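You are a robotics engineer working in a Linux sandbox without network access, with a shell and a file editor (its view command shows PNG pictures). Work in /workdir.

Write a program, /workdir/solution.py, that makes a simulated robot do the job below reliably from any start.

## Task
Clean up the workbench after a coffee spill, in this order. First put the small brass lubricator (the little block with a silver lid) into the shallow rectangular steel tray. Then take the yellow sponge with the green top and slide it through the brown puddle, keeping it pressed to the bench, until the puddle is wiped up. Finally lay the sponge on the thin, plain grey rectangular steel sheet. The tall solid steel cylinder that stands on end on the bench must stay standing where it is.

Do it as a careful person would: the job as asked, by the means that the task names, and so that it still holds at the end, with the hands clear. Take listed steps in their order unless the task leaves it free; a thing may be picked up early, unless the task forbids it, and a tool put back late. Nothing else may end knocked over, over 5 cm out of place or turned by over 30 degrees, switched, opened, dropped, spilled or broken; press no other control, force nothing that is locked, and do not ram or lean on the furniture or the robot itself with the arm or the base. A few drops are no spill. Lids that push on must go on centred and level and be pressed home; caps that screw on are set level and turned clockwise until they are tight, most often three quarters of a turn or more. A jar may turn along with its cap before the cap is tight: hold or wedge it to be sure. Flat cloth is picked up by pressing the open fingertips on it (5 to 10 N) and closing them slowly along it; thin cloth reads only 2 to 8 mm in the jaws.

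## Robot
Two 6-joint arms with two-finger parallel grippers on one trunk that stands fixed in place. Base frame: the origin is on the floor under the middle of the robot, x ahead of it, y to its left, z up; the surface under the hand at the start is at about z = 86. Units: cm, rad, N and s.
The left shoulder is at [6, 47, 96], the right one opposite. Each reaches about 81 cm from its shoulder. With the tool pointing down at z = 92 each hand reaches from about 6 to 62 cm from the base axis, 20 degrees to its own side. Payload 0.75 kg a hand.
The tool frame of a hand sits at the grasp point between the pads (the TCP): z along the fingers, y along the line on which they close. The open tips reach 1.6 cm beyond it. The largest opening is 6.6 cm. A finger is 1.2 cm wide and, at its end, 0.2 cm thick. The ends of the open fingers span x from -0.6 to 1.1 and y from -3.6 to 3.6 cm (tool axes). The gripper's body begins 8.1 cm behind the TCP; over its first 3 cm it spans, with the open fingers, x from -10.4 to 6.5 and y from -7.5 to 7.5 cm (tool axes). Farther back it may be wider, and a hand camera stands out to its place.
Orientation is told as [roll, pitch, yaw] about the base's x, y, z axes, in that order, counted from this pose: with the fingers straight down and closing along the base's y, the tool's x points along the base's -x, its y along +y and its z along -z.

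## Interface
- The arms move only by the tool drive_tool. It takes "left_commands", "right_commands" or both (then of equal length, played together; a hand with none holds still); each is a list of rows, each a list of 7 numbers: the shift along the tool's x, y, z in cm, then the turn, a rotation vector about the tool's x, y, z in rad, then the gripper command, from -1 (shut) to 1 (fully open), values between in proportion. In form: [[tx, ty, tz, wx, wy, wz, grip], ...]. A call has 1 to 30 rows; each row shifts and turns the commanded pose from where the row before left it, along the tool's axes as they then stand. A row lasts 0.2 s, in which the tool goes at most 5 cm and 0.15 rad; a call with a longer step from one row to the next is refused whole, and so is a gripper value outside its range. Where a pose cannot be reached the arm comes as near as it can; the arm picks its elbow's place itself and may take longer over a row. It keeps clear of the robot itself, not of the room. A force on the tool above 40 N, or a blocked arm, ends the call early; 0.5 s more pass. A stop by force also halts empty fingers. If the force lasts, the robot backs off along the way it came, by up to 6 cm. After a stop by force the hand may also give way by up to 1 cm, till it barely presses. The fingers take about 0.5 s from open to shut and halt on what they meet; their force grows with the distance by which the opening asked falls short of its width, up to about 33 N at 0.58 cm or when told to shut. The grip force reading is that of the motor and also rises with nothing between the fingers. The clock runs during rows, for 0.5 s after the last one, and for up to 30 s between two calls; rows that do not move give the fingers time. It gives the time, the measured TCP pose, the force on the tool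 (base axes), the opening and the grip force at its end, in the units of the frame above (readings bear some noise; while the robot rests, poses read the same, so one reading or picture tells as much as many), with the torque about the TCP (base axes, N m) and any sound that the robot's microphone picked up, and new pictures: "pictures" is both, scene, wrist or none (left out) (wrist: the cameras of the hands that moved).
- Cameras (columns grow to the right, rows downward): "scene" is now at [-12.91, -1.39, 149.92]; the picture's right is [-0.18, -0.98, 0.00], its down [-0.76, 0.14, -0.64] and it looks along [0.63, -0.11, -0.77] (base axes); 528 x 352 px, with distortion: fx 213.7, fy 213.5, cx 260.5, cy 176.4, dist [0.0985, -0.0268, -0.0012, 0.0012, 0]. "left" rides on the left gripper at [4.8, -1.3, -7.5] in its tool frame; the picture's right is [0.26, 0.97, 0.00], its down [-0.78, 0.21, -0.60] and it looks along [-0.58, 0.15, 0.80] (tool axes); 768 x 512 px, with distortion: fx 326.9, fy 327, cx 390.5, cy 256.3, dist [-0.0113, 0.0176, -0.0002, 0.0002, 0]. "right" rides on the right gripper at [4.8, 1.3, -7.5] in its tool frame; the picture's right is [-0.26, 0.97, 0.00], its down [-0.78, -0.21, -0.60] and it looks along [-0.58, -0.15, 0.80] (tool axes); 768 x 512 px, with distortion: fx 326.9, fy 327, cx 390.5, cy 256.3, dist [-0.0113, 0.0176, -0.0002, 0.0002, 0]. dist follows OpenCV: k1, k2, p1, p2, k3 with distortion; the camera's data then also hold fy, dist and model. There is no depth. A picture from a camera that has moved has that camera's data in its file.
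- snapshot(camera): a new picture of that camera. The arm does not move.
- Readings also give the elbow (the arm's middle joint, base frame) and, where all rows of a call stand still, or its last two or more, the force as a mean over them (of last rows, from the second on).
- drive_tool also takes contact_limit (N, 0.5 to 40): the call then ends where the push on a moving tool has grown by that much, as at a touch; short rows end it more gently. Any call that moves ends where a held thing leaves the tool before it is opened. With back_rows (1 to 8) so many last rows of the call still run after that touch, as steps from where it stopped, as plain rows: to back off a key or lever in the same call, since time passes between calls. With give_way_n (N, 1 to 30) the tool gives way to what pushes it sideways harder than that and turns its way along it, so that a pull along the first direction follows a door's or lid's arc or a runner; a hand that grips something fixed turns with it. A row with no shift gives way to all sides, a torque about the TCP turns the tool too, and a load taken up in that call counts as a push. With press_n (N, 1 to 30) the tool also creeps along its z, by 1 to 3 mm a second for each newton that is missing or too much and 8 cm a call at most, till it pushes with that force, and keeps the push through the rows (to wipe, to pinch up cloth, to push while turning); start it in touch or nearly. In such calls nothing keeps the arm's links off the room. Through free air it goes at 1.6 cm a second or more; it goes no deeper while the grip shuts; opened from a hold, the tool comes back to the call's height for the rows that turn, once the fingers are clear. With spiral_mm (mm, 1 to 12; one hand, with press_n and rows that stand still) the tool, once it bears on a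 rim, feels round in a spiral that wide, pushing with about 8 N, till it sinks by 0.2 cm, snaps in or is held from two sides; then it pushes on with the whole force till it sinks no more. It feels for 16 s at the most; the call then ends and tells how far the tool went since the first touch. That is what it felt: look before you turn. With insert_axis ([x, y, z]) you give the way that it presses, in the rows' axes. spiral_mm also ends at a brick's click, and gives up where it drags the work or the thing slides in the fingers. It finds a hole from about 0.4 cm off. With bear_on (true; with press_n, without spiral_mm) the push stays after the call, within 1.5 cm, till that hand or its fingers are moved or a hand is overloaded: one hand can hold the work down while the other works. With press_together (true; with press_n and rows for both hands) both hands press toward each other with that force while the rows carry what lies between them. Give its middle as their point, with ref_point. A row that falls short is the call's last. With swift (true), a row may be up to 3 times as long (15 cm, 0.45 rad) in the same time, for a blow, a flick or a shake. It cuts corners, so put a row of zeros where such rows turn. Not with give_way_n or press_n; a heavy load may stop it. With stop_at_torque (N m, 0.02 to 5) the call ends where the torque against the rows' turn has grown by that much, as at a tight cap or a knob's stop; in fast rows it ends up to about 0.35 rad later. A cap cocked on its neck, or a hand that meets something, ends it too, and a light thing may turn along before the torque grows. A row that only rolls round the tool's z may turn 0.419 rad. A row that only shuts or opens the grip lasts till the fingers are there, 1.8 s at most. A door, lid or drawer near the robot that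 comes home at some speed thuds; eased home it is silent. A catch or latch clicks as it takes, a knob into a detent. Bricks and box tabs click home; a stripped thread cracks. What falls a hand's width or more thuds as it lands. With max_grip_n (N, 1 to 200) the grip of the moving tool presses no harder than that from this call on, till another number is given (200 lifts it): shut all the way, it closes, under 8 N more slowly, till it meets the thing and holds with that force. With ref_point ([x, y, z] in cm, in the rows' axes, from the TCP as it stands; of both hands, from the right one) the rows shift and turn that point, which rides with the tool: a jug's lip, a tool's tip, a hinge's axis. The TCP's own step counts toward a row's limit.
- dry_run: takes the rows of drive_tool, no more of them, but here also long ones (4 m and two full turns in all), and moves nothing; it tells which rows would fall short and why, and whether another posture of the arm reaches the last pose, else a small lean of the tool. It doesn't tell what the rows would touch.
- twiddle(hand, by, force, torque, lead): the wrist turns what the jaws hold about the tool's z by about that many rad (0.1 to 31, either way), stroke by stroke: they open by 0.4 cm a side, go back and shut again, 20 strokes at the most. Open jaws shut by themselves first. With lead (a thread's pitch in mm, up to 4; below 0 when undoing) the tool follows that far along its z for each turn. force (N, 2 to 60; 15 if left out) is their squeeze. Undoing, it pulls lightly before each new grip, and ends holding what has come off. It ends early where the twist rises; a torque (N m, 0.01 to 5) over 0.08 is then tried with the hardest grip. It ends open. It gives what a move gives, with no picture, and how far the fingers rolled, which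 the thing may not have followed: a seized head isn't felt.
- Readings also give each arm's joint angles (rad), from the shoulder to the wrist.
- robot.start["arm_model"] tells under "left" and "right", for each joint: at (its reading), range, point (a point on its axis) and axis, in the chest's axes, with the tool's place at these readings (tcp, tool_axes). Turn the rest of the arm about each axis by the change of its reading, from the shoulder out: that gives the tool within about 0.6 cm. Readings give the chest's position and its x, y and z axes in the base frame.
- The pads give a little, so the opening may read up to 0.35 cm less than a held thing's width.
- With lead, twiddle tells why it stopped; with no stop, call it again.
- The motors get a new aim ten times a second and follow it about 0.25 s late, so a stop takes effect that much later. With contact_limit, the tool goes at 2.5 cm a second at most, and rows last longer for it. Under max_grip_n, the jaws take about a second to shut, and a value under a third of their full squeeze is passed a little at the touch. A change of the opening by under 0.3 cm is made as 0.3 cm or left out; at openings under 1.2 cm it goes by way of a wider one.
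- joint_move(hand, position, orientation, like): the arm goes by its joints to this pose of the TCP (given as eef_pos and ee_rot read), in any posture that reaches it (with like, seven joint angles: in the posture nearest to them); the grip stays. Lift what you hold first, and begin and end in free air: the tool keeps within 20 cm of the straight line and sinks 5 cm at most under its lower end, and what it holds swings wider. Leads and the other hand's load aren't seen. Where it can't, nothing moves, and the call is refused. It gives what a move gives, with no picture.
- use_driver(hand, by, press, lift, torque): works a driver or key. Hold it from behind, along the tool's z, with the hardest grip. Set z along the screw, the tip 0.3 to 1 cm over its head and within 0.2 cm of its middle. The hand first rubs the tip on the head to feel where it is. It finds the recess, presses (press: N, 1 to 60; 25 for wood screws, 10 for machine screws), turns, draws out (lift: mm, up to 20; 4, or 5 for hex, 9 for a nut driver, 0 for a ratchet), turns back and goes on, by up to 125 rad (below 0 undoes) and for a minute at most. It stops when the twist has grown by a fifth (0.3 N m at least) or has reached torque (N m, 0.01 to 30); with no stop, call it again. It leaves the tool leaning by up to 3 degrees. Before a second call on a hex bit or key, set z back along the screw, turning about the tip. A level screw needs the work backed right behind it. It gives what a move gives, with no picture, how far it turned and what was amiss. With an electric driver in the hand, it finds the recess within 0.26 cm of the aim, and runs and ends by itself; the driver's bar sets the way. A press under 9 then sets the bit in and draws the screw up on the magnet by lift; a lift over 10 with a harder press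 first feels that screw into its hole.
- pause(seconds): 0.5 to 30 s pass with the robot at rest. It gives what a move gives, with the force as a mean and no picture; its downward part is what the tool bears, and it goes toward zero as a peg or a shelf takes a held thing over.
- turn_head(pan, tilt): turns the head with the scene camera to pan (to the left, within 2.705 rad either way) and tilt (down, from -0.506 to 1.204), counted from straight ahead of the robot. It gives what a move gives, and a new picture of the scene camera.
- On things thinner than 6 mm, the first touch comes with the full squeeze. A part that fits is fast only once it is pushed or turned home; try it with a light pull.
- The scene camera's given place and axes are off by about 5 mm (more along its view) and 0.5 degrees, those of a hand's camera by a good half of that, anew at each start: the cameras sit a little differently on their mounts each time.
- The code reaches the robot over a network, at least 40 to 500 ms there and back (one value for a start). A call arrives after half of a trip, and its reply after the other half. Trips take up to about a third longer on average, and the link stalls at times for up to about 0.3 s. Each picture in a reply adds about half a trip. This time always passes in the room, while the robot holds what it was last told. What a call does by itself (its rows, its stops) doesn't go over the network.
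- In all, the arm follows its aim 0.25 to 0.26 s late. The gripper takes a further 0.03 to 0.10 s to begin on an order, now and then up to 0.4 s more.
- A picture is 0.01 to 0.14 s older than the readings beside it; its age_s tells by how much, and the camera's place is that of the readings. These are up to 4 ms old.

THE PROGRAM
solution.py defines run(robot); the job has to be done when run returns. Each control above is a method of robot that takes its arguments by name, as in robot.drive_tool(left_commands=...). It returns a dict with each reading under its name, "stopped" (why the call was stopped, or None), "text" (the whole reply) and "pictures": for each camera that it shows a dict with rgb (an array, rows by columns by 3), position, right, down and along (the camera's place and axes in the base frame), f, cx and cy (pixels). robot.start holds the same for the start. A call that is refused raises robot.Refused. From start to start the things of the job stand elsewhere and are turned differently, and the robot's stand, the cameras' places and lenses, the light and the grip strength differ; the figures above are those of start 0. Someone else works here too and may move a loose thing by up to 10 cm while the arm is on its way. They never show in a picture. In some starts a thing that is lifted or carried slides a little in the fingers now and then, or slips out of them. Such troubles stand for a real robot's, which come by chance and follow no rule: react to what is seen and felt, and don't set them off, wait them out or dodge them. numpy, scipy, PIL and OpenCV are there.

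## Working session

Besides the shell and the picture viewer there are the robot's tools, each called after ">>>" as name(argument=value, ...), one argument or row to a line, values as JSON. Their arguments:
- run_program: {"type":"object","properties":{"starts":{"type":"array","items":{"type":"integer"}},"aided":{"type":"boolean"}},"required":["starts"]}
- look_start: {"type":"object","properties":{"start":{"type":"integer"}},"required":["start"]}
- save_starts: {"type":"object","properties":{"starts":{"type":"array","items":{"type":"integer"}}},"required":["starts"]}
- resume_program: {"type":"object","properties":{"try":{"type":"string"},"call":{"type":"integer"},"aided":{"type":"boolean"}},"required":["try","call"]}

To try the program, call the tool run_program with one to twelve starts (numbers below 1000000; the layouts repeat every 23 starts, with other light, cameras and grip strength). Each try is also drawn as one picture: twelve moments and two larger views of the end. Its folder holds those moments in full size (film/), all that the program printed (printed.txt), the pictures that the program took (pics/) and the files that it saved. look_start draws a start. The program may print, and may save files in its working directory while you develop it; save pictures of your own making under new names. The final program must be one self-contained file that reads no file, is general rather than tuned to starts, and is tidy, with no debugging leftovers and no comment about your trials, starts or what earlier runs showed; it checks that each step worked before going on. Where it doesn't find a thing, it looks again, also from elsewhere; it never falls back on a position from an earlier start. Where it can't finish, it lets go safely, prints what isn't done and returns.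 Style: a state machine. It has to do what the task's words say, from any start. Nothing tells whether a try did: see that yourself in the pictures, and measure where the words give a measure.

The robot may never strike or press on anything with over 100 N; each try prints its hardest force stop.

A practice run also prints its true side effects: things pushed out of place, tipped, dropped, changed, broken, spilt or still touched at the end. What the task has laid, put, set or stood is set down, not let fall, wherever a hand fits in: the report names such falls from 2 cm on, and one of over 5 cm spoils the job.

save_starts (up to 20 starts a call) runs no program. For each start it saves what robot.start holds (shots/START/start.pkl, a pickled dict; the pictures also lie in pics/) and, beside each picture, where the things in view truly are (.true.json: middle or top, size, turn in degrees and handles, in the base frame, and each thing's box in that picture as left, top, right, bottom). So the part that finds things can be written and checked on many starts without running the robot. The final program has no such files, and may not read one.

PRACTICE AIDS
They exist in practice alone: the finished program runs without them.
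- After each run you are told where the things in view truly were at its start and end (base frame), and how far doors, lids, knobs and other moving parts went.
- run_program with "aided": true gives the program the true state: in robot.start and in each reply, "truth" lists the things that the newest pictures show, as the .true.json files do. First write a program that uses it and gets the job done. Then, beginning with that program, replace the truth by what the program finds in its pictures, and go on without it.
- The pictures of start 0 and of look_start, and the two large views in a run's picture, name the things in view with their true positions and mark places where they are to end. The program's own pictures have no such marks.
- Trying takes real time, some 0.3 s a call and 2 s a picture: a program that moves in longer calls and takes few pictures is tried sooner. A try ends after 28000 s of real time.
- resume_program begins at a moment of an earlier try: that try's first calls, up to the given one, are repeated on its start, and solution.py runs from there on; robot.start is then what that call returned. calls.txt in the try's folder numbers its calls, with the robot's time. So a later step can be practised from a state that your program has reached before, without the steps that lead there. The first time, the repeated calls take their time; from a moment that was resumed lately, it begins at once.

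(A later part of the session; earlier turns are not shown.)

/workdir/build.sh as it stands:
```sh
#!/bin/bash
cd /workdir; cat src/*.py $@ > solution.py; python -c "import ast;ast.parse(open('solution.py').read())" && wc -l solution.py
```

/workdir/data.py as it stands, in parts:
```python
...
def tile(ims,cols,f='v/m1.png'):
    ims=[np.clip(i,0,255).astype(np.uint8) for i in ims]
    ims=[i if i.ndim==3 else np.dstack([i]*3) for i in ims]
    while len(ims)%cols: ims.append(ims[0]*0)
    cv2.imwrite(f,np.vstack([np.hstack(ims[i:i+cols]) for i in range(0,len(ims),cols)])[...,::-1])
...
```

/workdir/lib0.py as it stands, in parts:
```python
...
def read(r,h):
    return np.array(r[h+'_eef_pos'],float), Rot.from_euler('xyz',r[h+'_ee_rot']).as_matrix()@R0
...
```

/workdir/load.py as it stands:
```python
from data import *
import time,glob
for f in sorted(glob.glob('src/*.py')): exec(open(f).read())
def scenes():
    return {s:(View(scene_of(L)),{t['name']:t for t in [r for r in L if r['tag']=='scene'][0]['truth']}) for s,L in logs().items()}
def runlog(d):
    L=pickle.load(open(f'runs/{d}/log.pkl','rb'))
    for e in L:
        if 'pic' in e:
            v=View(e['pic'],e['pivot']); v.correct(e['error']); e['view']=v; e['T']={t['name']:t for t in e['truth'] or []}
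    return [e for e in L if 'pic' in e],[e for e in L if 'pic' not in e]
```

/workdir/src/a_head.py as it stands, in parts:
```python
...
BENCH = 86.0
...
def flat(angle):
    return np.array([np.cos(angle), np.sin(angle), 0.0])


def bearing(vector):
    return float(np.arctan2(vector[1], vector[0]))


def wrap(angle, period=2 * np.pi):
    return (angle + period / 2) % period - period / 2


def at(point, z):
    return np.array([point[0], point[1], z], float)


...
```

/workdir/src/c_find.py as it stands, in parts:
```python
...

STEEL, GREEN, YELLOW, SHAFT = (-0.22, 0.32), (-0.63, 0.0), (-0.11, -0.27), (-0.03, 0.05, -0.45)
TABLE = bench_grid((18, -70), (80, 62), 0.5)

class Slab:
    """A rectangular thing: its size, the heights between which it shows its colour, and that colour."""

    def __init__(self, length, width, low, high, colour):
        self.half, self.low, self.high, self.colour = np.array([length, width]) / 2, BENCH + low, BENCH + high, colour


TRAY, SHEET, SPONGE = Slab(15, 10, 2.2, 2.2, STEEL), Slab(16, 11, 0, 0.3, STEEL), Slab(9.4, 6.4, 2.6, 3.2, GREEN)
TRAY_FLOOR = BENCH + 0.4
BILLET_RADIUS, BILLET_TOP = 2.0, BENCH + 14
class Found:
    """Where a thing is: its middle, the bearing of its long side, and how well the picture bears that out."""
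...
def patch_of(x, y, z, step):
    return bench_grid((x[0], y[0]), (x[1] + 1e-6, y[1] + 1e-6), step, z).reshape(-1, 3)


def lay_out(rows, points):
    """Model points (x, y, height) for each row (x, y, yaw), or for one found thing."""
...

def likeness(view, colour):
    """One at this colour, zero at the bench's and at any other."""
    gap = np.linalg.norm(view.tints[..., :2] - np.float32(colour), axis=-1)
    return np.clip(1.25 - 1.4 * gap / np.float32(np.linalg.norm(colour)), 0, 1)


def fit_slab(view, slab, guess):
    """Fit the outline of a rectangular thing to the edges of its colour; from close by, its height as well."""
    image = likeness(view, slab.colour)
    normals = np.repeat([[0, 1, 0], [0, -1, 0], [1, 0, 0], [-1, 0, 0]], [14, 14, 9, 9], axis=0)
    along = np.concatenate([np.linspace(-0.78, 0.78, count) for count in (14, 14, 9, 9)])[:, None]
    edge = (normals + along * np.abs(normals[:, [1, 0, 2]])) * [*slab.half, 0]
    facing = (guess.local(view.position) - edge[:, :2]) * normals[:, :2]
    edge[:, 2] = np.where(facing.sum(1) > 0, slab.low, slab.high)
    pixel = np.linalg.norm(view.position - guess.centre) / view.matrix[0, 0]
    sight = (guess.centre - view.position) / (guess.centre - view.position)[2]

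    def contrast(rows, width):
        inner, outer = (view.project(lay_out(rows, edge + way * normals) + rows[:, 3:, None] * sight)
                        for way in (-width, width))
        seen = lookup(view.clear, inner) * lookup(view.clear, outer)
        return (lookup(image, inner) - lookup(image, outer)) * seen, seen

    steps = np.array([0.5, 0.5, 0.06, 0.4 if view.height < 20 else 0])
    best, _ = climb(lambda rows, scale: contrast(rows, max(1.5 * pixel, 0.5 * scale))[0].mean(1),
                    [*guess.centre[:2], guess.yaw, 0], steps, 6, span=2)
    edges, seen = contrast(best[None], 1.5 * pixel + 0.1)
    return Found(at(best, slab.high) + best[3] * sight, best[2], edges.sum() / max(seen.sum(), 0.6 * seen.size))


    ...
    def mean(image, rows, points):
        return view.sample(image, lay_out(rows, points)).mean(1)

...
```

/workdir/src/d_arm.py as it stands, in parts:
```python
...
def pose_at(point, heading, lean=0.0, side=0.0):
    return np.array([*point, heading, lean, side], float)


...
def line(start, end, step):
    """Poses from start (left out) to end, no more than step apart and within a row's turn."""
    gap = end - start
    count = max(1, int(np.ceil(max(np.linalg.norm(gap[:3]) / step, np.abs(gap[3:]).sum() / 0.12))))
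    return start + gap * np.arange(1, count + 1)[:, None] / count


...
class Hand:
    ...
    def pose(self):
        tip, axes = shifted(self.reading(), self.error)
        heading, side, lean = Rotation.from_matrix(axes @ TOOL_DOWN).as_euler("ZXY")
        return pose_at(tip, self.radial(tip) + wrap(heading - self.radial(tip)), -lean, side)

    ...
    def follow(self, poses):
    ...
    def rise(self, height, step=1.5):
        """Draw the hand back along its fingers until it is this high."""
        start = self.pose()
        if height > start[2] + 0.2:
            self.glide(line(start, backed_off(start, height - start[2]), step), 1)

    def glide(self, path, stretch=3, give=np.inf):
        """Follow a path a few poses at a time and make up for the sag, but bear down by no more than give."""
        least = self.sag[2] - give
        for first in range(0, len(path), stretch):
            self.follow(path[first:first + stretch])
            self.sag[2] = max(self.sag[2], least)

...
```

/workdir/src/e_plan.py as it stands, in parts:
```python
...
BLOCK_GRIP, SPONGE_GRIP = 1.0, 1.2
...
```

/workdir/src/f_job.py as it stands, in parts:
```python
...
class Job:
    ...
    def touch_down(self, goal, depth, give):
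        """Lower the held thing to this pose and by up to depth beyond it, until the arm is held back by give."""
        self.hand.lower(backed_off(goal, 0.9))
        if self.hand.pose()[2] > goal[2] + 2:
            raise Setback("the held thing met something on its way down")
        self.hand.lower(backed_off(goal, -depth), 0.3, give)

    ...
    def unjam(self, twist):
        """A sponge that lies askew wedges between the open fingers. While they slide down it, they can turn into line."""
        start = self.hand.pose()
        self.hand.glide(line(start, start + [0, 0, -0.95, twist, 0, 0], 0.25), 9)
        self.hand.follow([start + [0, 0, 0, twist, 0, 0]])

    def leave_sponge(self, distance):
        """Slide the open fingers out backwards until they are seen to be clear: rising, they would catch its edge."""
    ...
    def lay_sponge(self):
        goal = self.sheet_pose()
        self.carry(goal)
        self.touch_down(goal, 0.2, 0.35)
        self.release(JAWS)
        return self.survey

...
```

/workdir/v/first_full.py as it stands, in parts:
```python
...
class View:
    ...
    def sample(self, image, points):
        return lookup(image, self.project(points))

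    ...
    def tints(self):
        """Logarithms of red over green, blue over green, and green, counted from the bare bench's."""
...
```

```bash
cd /workdir && awk '/== wipe/,0' runs/027_start61/dev.txt | cut -c1-140 | grep -v track_slab | head -75; python - <<'E'
exec(open('load.py').read())
ims=[]
for s in (61,48):
    L,_=runlog(f'027_start{s}')
    for e in L:
        if e['state'] in('lay_sponge',): ims.append(e['pic']['rgb']); print(e['pose'],e['T']['sponge'])
tile(ims,2)
E
```

```text
== wipe #116 t=152
   plan_wipe 57
  #117 t=153.2 l n=2 p=[35.85 23.4  89.7 ] F=[10.9, -7.5, -8.5] w=5.01 gf=5.1 ([35.4, 22.5, 88.6], 90.3)  
  #118 t=153.9 l n=1 p=[35.57 24.1  90.46] F=[7.8, -6.6, -7.2] w=5.01 gf=5.7 ([35.1, 23.3, 89.4], 91.0)  
  #119 t=154.7 l n=1 p=[35.4  24.58 91.73] F=[11.2, -6.6, -5.9] w=5.01 gf=5.5 ([35.0, 23.8, 90.6], 92.3)  
  #120 t=155.4 l n=1 p=[35.13 25.13 92.79] F=[11.9, -7.8, -5.4] w=5.01 gf=5.6 ([34.8, 24.4, 91.7], 93.4)  
  #121 t=156.8 l n=4 p=[33.94 20.15 92.97] F=[-8.3, 7.4, 1.0] w=5.01 gf=4.8 ([33.6, 19.5, 91.9], 93.6)  
  #122 t=158.0 l n=3 p=[32.91 15.13 92.65] F=[-6.8, 9.7, 2.1] w=5.01 gf=4.9 ([32.5, 14.4, 91.6], 93.3)  
  #123 t=159.1 l n=3 p=[31.76 10.01 92.62] F=[-6.2, 10.0, 0.3] w=5.01 gf=5.4 ([31.3, 9.3, 91.6], 93.3)  
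  #124 t=160.3 l n=3 p=[30.5   4.97 92.65] F=[-7.4, 11.9, -0.3] w=5.01 gf=5.0 ([30.1, 4.3, 91.6], 93.4)  
  #125 t=161.4 l n=3 p=[29.69  1.73 92.7 ] F=[-7.2, 12.9, -0.9] w=5.01 gf=5.7 ([29.3, 1.0, 91.6], 93.4)  
  #126 t=162.4 l n=2 p=[29.65  1.33 92.18] F=[-8.1, 11.7, 1.2] w=5.01 gf=5.4 ([29.2, 0.6, 91.1], 92.9)  
  #127 t=163.4 l n=2 p=[29.93  1.11 91.63] F=[-6.2, 11.2, 1.4] w=5.01 gf=4.8 ([29.4, 0.4, 90.6], 92.4)  
  #128 t=164.3 l n=2 p=[29.85  0.7  91.09] F=[-7.4, 12.9, 2.4] w=5.01 gf=5.3 ([29.4, 0.0, 90.0], 91.8)  
  #129 t=165.1 l n=1 p=[29.98  0.46 90.61] F=[-6.9, 10.9, 3.4] w=5.01 gf=4.4 ([29.4, -0.3, 89.5], 91.3)  
  #130 t=165.8 l n=1 p=[30.05  0.11 90.12] F=[-4.9, 9.6, 3.2] w=5.01 gf=5.2 ([29.5, -0.6, 89.0], 90.9)  
  #131 t=166.8 l n=2 p=[30.2  -0.19 89.49] F=[-6.8, 12.5, 1.6] w=5.01 gf=5.1 ([29.6, -0.9, 88.4], 90.2)  
  #132 t=167.7 l n=2 p=[29.94 -0.48 89.2 ] F=[-6.5, 12.9, 1.5] w=5.01 gf=4.7 ([29.4, -1.2, 88.1], 89.9)  
  #133 t=168.7 l n=2 p=[30.02 -0.53 88.95] F=[-7.3, 9.8, 3.5] w=5.01 gf=5.0 ([29.4, -1.3, 87.9], 89.7)  
  #134 t=169.7 l n=2 p=[30.15 -0.85 88.94] F=[-1.0, 4.7, 4.5] w=5.01 gf=4.9 ([29.5, -1.6, 87.9], 89.7)  
  #135 t=170.6 l n=2 p=[30.11 -0.85 88.67] F=[-8.5, 11.6, 2.9] w=5.01 gf=5.2 ([29.5, -1.6, 87.7], 89.4)  
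  #136 t=171.6 l n=2 p=[30.15 -0.98 88.5 ] F=[-6.6, 12.2, 6.5] w=5.02 gf=5.7 ([29.5, -1.7, 87.6], 89.3)  
  #137 t=172.9 l n=4 p=[32.78 -0.53 88.51] F=[-12.3, 10.2, 4.7] w=5.01 gf=5.3 ([32.0, -1.3, 87.6], 89.3)  
  #138 t=174.3 l n=4 p=[35.85  0.22 88.53] F=[-12.9, 9.8, 5.8] w=5.02 gf=5.8 ([35.1, -0.6, 87.6], 89.3)  
  #139 t=175.5 l n=3 p=[38.61  0.45 88.52] F=[-14.7, 8.7, 7.3] w=5.02 gf=5.4 ([37.9, -0.3, 87.6], 89.2)  
  #140 t=176.8 l n=4 p=[41.95  1.04 88.57] F=[-16.4, 9.8, 6.4] w=5.04 gf=5.7 ([41.2, 0.3, 87.6], 89.2)  
  #141 t=178.2 l n=4 p=[44.94  1.69 88.6 ] F=[-17.8, 9.5, 6.3] w=5.04 gf=6.7 ([44.2, 0.9, 87.6], 89.2)  
  #142 t=179.5 l n=4 p=[46.33  0.86 88.55] F=[-17.3, 17.5, 9.1] w=5.02 gf=6.7 ([45.7, 0.2, 87.6], 89.2)  
  #143 t=181.2 l n=3 p=[45.15 -0.35 88.56] F=[17.6, -12.4, 0.5] w=4.85 gf=5.4 ([44.7, -1.0, 87.6], 89.3)  
  #144 t=182.9 l n=3 p=[41.63 -1.17 88.54] F=[16.7, -12.8, 1.4] w=4.7 gf=5.6 ([41.2, -1.9, 87.6], 89.4)  
  #145 t=184.2 l n=4 p=[38.57 -1.94 88.51] F=[16.0, -12.3, 0.7] w=4.7 gf=5.2 ([38.1, -2.6, 87.6], 89.3)  
  #146 t=185.6 l n=4 p=[35.44 -2.59 88.49] F=[14.3, -11.9, 0.2] w=4.7 gf=6.5 ([34.9, -3.3, 87.6], 89.3)  
  #147 t=186.7 l n=3 p=[32.55 -2.83 88.43] F=[12.4, -13.0, -0.2] w=4.7 gf=6.5 ([32.0, -3.5, 87.6], 89.3)  
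  #148 t=187.9 l n=3 p=[30.23 -2.44 88.47] F=[9.6, -15.5, -0.8] w=4.7 gf=5.6 ([29.7, -3.2, 87.6], 89.4)  
  #149 t=189.2 l n=3 p=[29.5   0.64 88.48] F=[9.0, -13.9, -1.8] w=4.72 gf=6.1 ([28.9, -0.2, 87.6], 89.4)  
  #150 t=190.3 l n=3 p=[31.11  1.84 88.44] F=[-10.7, 9.6, 5.2] w=4.74 gf=6.7 ([30.3, 1.1, 87.6], 89.3)  
  #151 t=191.7 l n=4 p=[34.26  2.27 88.45] F=[-12.9, 9.6, 6.5] w=4.74 gf=6.3 ([33.6, 1.5, 87.6], 89.3)  
  #152 t=192.8 l n=3 p=[37.57  3.11 88.49] F=[-13.3, 9.3, 5.7] w=4.74 gf=6.4 ([36.8, 2.3, 87.6], 89.3)  
  #153 t=194.2 l n=4 p=[40.44  3.45 88.51] F=[-14.5, 7.7, 6.5] w=4.74 gf=7.0 ([39.7, 2.7, 87.6], 89.3)  
  #154 t=195.3 l n=3 p=[43.22  3.79 88.54] F=[-17.2, 7.6, 7.2] w=4.75 gf=7.2 ([42.5, 3.0, 87.6], 89.3)  
  #155 t=196.5 l n=2 p=[45.05  4.12 88.55] F=[-16.4, 7.1, 7.4] w=4.75 gf=7.3 ([44.4, 3.4, 87.6], 89.3)  
== check_wipe #155 t=196
  #156 t=197.5 l n=2 p=[45.5   5.53 88.77] F=[15.3, -12.8, -2.8] w=4.72 gf=6.1 ([44.9, 4.8, 87.6], 89.3)  
  #157 t=198.5 l n=2 p=[45.14  5.64 90.13] F=[14.4, -13.0, -5.6] w=4.7 gf=5.8 ([44.6, 4.9, 88.9], 90.6)  
  #158 t=199.4 l n=2 p=[44.84  6.12 91.48] F=[15.2, -11.1, -3.4] w=4.7 gf=5.8 ([44.3, 5.4, 90.2], 92.0)  
  #159 t=200.2 l n=1 p=[44.82  6.59 92.7 ] F=[13.9, -13.4, -4.9] w=4.7 gf=5.3 ([44.3, 5.9, 91.5], 93.2)  
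  #160 t=201.6 l n=4 p=[49.82  9.12 92.53] F=[-15.4, 9.5, -1.2] w=4.7 gf=6.1 ([49.3, 8.4, 91.2], 92.9)  
  #161 t=202.9 l n=4 p=[54.89 11.55 92.57] F=[-20.6, 9.1, -1.8] w=4.7 gf=5.7 ([54.5, 10.8, 91.2], 92.9)  
  #162 t=203.9 l n=2 p=[54.97 11.57 92.76] F=[-5.8, 1.4, -2.1] w=4.7 gf=5.6 ([54.5, 10.9, 91.4], 93.1)  
   remains None
== lay_sponge #163 t=205
  #164 t=206.1 l n=2 p=[54.86 11.69 92.42] F=[25.2, -11.2, -1.2] w=4.7 gf=5.9 ([54.4, 11.0, 91.1], 92.7)  
  #165 t=207.1 l n=2 p=[54.82 11.08 91.99] F=[-16.3, 9.6, 1.3] w=4.7 gf=5.4 ([54.4, 10.4, 90.6], 92.3)  
  #166 t=208.1 l n=2 p=[54.95 10.77 91.41] F=[-17.9, 9.9, 0.9] w=4.7 gf=6.0 ([54.5, 10.0, 90.0], 91.7)  
  #167 t=209.0 l n=2 p=[55.01 10.3  91.02] F=[-10.2, 5.7, 2.1] w=4.7 gf=5.6 ([54.6, 9.6, 89.7], 91.4)  
  #168 t=210.0 l n=2 p=[55.08 10.17 90.5 ] F=[-5.2, 3.4, 2.4] w=4.7 gf=5.5 ([54.6, 9.4, 89.1], 90.9)  
  #169 t=210.9 l n=2 p=[54.93  9.92 89.64] F=[-17.8, 10.6, 0.6] w=4.7 gf=6.1 ([54.4, 9.2, 88.3], 90.0)  
  #170 t=211.9 l n=2 p=[55.24  9.59 89.4 ] F=[-20.2, 11.8, 0.3] w=4.7 gf=6.3 ([54.7, 8.8, 88.1], 89.7)  
  #171 t=212.8 l n=2 p=[55.08  9.5  89.22] F=[3.9, -1.0, 6.8] w=4.72 gf=5.9 ([54.6, 8.8, 88.0], 89.6)  
  #172 t=213.8 l n=2 p=[55.28  9.38 89.25] F=[-6.3, 4.5, 4.9] w=4.72 gf=5.7 ([54.8, 8.6, 88.0], 89.6)  
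  #173 t=214.5 l n=1 p=[55.43  9.18 89.06] F=[-20.2, 12.8, 2.0] w=4.72 gf=5.7 ([54.9, 8.5, 87.9], 89.5)  
  #174 t=216.7 l n=7 p=[55.45  9.1  88.96] F=[4.0, 0.1, 6.7] w=6.59 gf=0.1 ([54.9, 8.4, 87.9], 89.5)  
  #175 t=217.8 l n=3 p=[54.99 10.48 88.97] F=[22.8, -12.7, -2.1] w=6.59 gf=0.1 ([54.6, 8.7, 87.9], 89.5)  
  #176 t=218.8 l n=2 p=[54.92 12.46 88.95] F=[22.2, -11.2, -2.2] w=6.59 gf=0.0 ([54.7, 9.0, 87.9], 89.5)  
  #177 t=219.8 l n=2 p=[54.71 14.13 88.94] F=[21.7, -10.0, -0.8] w=6.59 gf=0.1 ([54.6, 9.1, 87.9], 89.5)  
  #178 t=220.9 l n=3 p=[54.69 15.85 88.95] F=[19.4, -9.9, -2.2] w=6.59 gf=0.0 ([54.6, 9.2, 87.9], 89.5)  
  #179 t=222.3 l n=4 p=[54.73 15.72 88.8 ] F=[-18.8, 11.3, -0.4] w=6.59 gf=0.0 ([54.6, 9.2, 87.9], 89.5)  
   gauge 6.27 -1.6 bias 0.0
  #181 t=223.5 l n=2 p=[54.67 16.15 90.06] F=[0.3, -2.2, -8.7] w=6.59 gf=0.1 ([54.6, 9.2, 87.9], 89.5)  
  #182 t=224.4 l n=2 p=[54.69 16.52 91.38] F=[2.9, -2.0, -8.1] w=6.59 gf=0.1 ([54.6, 9.2, 87.9], 89.5)  
  #183 t=225.4 l n=2 p=[54.69 16.97 92.88] F=[2.0, -1.2, -9.4] w=6.59 gf=0.0 ([54.6, 9.2, 87.9], 89.5)  
  #184 t=226.4 l n=2 p=[54.63 17.41 94.31] F=[2.4, -1.4, -7.4] w=6.59 gf=0.0 ([54.6, 9.2, 87.9], 89.5)  
== survey #184 t=226
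  #185 t=230.7 l n=19 p=[ 32.27  47.24 114.41] F=[3.8, -0.7, -7.7] w=6.59 gf=0.1 ([54.6, 9.2, 87.9], 89.5)  
== review #186 t=232
[55.13 15.82 87.07 -1.44  0.29  0.  ] {'name': 'sponge', 'centre': [54.6, 9.2, 87.9], 'corners': [[58.2, 5.2, 89.2], [57.1, 14.0, 88.0], [51.1, 13.3, 86.6], [52.2, 4.4, 86.6]], 'top_z': 89.5}
[57.07 17.86 87.21 -1.41  0.3   0.  ] {'name': 'sponge', 'centre': [56.9, 10.6, 87.9], 'corners': [[60.7, 6.7, 88.0], [59.0, 15.5, 89.2], [53.1, 14.4, 88.0], [54.8, 5.6, 86.6]], 'top_z': 89.5}
```

View /workdir/v/m1.png

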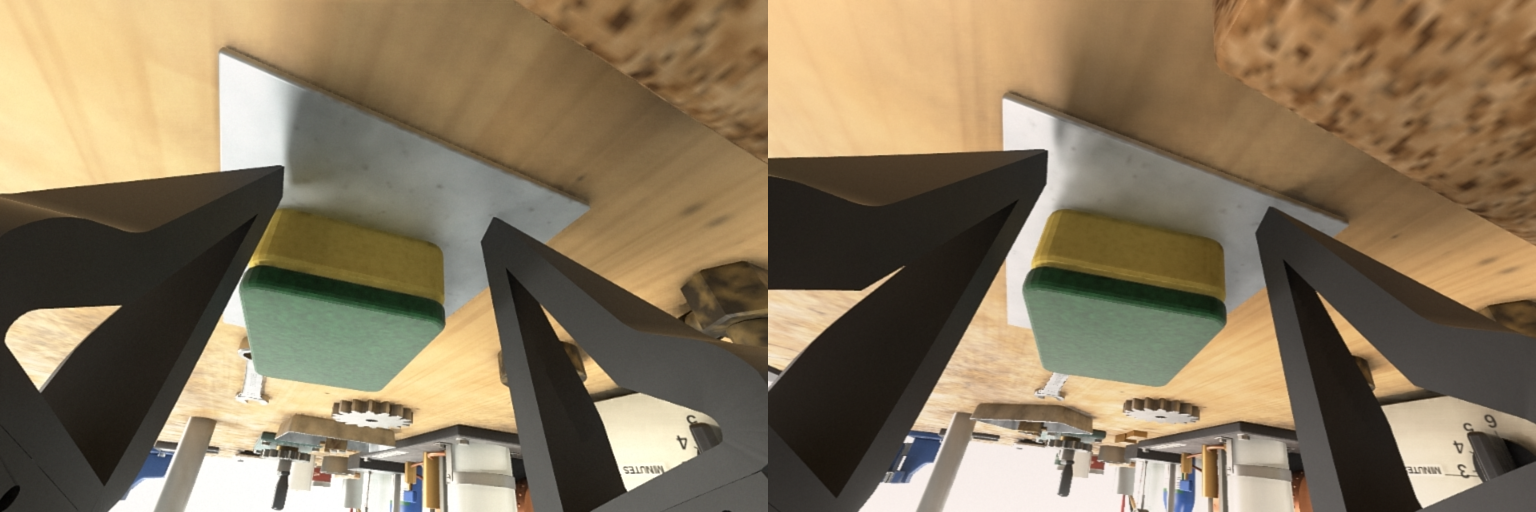

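```bash
cd /workdir && cat > t36.py <<'E'
exec(open('load.py').read())
def tyaw(t):
    c=np.array(t['corners']); return bearing(max([c[(i+1)%4]-c[i] for i in range(4)],key=lambda x:np.hypot(*x[:2])))
import sys
for d in sys.argv[1:]:
  L,_=runlog(d)
  for i,e in enumerate(L):
    v=e['view']
    if e['kind']!='left' or 'sponge' not in e['T']: continue
    r,g,b=np.moveaxis(np.log(cv2.GaussianBlur(v.rgb,(0,0),.6)+4),-1,0); base=(np.stack([r-g,b-g,g],-1)-v.tints)[0,0]
    t=e['T']['sponge']; f=fit_slab(v,SPONGE,Found(at(t['centre'],t['top_z']),tyaw(t),0))
    top=v.sample(v.tints,lay_out(f,patch_of((-3,3),(-2,2),f.centre[2],1))).mean(0)
    print(i,e['state'][:6],'base',base,'top',top,'score %.2f z %.1f'%(f.score,f.centre[2]-t['top_z']))
E
python t36.py 027_start48 027_start61 025_start15
```

```text
7 seek_s base [ 0.23 -0.36  5.2 ] top [-0.7  -0.05 -0.41] score 1.00 z 0.0
8 approa base [ 0.2  -0.28  5.12] top [-0.6  -0.07 -0.42] score 0.94 z -0.0
9 approa base [ 0.18 -0.25  5.28] top [-0.42  0.01 -0.35] score 0.56 z -0.3
10 aim_at base [ 0.16 -0.22  5.33] top [-0.31  0.04 -0.29] score 0.38 z 0.1
11 aim_at base [ 0.16 -0.22  5.25] top [-0.33  0.03 -0.32] score 0.41 z 0.1
12 take_s base [ 0.16 -0.22  5.18] top [-0.34  0.02 -0.36] score 0.44 z 0.1
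13 take_s base [ 0.16 -0.22  5.27] top [-0.37 -0.   -0.41] score 0.47 z 0.2
14 take_s base [ 0.16 -0.23  5.21] top [-0.43 -0.04 -0.52] score 0.51 z 0.1
16 lay_sp base [ 0.16 -0.23  5.24] top [-0.28  0.07 -0.26] score 0.34 z 0.0
17 seek_s base [ 0.18 -0.37  5.28] top [-0.69 -0.03 -0.46] score 1.00 z 0.0
18 approa base [ 0.16 -0.32  5.28] top [-0.57 -0.02 -0.41] score 0.92 z 0.0
19 approa base [ 0.13 -0.29  5.4 ] top [-0.41  0.04 -0.29] score 0.62 z -0.2
20 aim_at base [ 0.12 -0.25  5.39] top [-0.32  0.06 -0.22] score 0.44 z 0.0
21 aim_at base [ 0.12 -0.26  5.36] top [-0.34  0.06 -0.23] score 0.47 z 0.1
22 take_s base [ 0.12 -0.26  5.37] top [-0.36  0.05 -0.29] score 0.51 z 0.1
23 take_s base [ 0.12 -0.26  5.37] top [-0.38  0.03 -0.38] score 0.52 z 0.1
24 take_s base [ 0.12 -0.26  5.39] top [-0.45 -0.02 -0.64] score 0.56 z 0.1
26 lay_sp base [ 0.11 -0.25  5.42] top [-0.27  0.08 -0.32] score 0.39 z 0.2
1 seek_s base [ 0.18 -0.39  5.22] top [-0.69 -0.04 -0.45] score 0.99 z 0.0
2 approa base [ 0.18 -0.34  4.97] top [-0.48  0.05 -0.29] score 0.24 z 1.0
3 approa base [ 0.18 -0.35  5.  ] top [-0.52  0.05 -0.3 ] score 0.84 z -0.1
4 approa base [ 0.18 -0.35  5.  ] top [-0.51  0.05 -0.29] score 0.83 z -0.0
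5 approa base [ 0.17 -0.3   5.06] top [-0.38  0.09 -0.19] score 0.55 z -0.0
6 0 base [ 0.14 -0.26  5.02] top [-0.28  0.1  -0.09] score 0.29 z -0.1
```

```bash
cd /workdir; python - <<'E'
def sub(f,a,b):
    s=open(f).read(); assert s.count(a)==1,(f,a,s.count(a)); open(f,'w').write(s.replace(a,b))
f='src/c_find.py'
sub(f,'''STEEL, GREEN, YELLOW, SHAFT = (-0.22, 0.32), (-0.63, 0.0), (-0.11, -0.27), (-0.03, 0.05, -0.45)
''','''STEEL, SHAFT = (-0.22, 0.32), (-0.03, 0.05, -0.45)
GREEN, GREEN_SHEEN, YELLOW = (-0.63, 0.0), (-0.33, 0.04), (-0.11, -0.27)
''')
sub(f,'''the heights between which it shows its colour, and that colour."""

    def __init__(self, length, width, low, high, colour):
        self.half, self.low, self.high, self.colour = np.array([length, width]) / 2, BENCH + low, BENCH + high, colour


TRAY, SHEET, SPONGE = Slab(15, 10, 2.2, 2.2, STEEL), Slab(16, 11, 0, 0.3, STEEL), Slab(9.4, 6.4, 2.6, 3.2, GREEN)
''','''the heights between which it shows its colours, and those colours."""

    def __init__(self, length, width, low, high, *colours):
        self.half, self.low, self.high, self.colours = np.array([length, width]) / 2, BENCH + low, BENCH + high, colours


TRAY, SHEET = Slab(15, 10, 2.2, 2.2, STEEL), Slab(16, 11, 0, 0.3, STEEL)
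SPONGE = Slab(9.4, 6.4, 2.6, 3.2, GREEN, GREEN_SHEEN)
''')
sub(f,'''def likeness(view, colour):
    """One at this colour, zero at the bench's and at any other."""
    gap = np.linalg.norm(view.tints[..., :2] - np.float32(colour), axis=-1)
    return np.clip(1.25 - 1.4 * gap / np.float32(np.linalg.norm(colour)), 0, 1)
''','''def likeness(view, *colours):
    """One at these colours, zero at the bench's and at any other."""
    gaps = [np.linalg.norm(view.tints[..., :2] - colour, axis=-1) / np.linalg.norm(colour) for colour in np.float32(colours)]
    return np.clip(1.25 - 1.4 * np.min(gaps, 0), 0, 1)
''')
s=open(f).read().replace('likeness(view, slab.colour)','likeness(view, *slab.colours)'); open(f,'w').write(s)
E
cat > t37.py <<'E'
exec(open('load.py').read())
def tyaw(t):
    c=np.array(t['corners']); return bearing(max([c[(i+1)%4]-c[i] for i in range(4)],key=lambda x:np.hypot(*x[:2])))
OLD=Slab(9.4,6.4,2.6,3.2,GREEN)
import sys
for d in sys.argv[1:]:
  L,_=runlog(d); R=[]
  for i,e in list(enumerate(L))[:60]:
    v=e['view']
    if e['kind']!='left' or 'sponge' not in e['T'] or e['pose'][2]>88: continue
    t=e['T']['sponge']; g=Found(at(t['centre'],t['top_z']),tyaw(t),0); a=fit_slab(v,OLD,g); b=fit_slab(v,SPONGE,g); q=e['pose']
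    dd=b.centre-a.centre; R.append([a.score,b.score,dd@flat(q[3]),dd@flat(q[3]+np.pi/2),dd[2],np.degrees(wrap(b.yaw-a.yaw,np.pi))])
  R=np.array(R); print(d,len(R),'min',R[:,:2].min(0),'mean',R.mean(0).round(3),'std',R.std(0).round(3))
E
python t37.py 027_start48 027_start61 025_start15 025_start18 025_start6 023_start1 023_start13 024_start10
```

```text
027_start48 6 min [0.34 0.61] mean [ 0.42  0.69 -0.2  -0.01  0.03 -0.07] std [0.06 0.04 0.25 0.01 0.01 0.17]
027_start61 6 min [0.39 0.7 ] mean [ 0.48  0.77 -0.04 -0.01  0.03 -0.05] std [0.06 0.04 0.02 0.01 0.01 0.05]
025_start15 1 min [0.29 0.53] mean [ 0.29  0.53 -0.07 -0.    0.01  0.  ] std [0. 0. 0. 0. 0. 0.]
025_start18 56 min [0.46 0.8 ] mean [ 0.55  0.85 -0.03 -0.01  0.03 -0.04] std [0.06 0.03 0.02 0.01 0.01 0.08]
025_start6 40 min [0.45 0.76] mean [ 0.52  0.82 -0.04 -0.01  0.03  0.03] std [0.04 0.03 0.02 0.01 0.01 0.09]
023_start1 31 min [0.54 0.57] mean [ 0.59  0.69 -0.08 -0.01  0.06  0.09] std [0.04 0.04 0.03 0.01 0.01 0.08]
023_start13 29 min [0.44 0.78] mean [ 0.49  0.83 -0.04 -0.01  0.03  0.03] std [0.04 0.03 0.04 0.01 0.01 0.1 ]
024_start10 26 min [0.5  0.54] mean [ 0.55  0.6  -0.06 -0.    0.04  0.08] std [0.03 0.05 0.02 0.01 0.01 0.23]
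```

```bash
cd /workdir && python - <<'E'
def sub(f,a,b):
    s=open(f).read(); assert s.count(a)==1,(f,a,s.count(a)); open(f,'w').write(s.replace(a,b))
f='src/f_job.py'
sub(f,'''        self.touch_down(goal, 0.2, 0.35)
''','''        self.touch_down(goal, 0, 0.35)
        self.hand.rise(self.hand.pose()[2] + 0.4)
''')
sub(f,'''        start = self.hand.pose()
        self.hand.glide(line(start, start + [0, 0, -0.95, twist, 0, 0], 0.25), 9)
        self.hand.follow([start + [0, 0, 0, twist, 0, 0]])
''','''        start = self.hand.pose()
        low, high = (pose_at(at(start, BENCH + height), start[3] + twist, start[4]) for height in (0.3, SPONGE_GRIP + 0.3))
        self.hand.glide(line(start, low, 0.25), 9, give=0.2)
        self.hand.follow([high])
''')
E
./build.sh z_dev.py
```

```text
1394 solution.py
```

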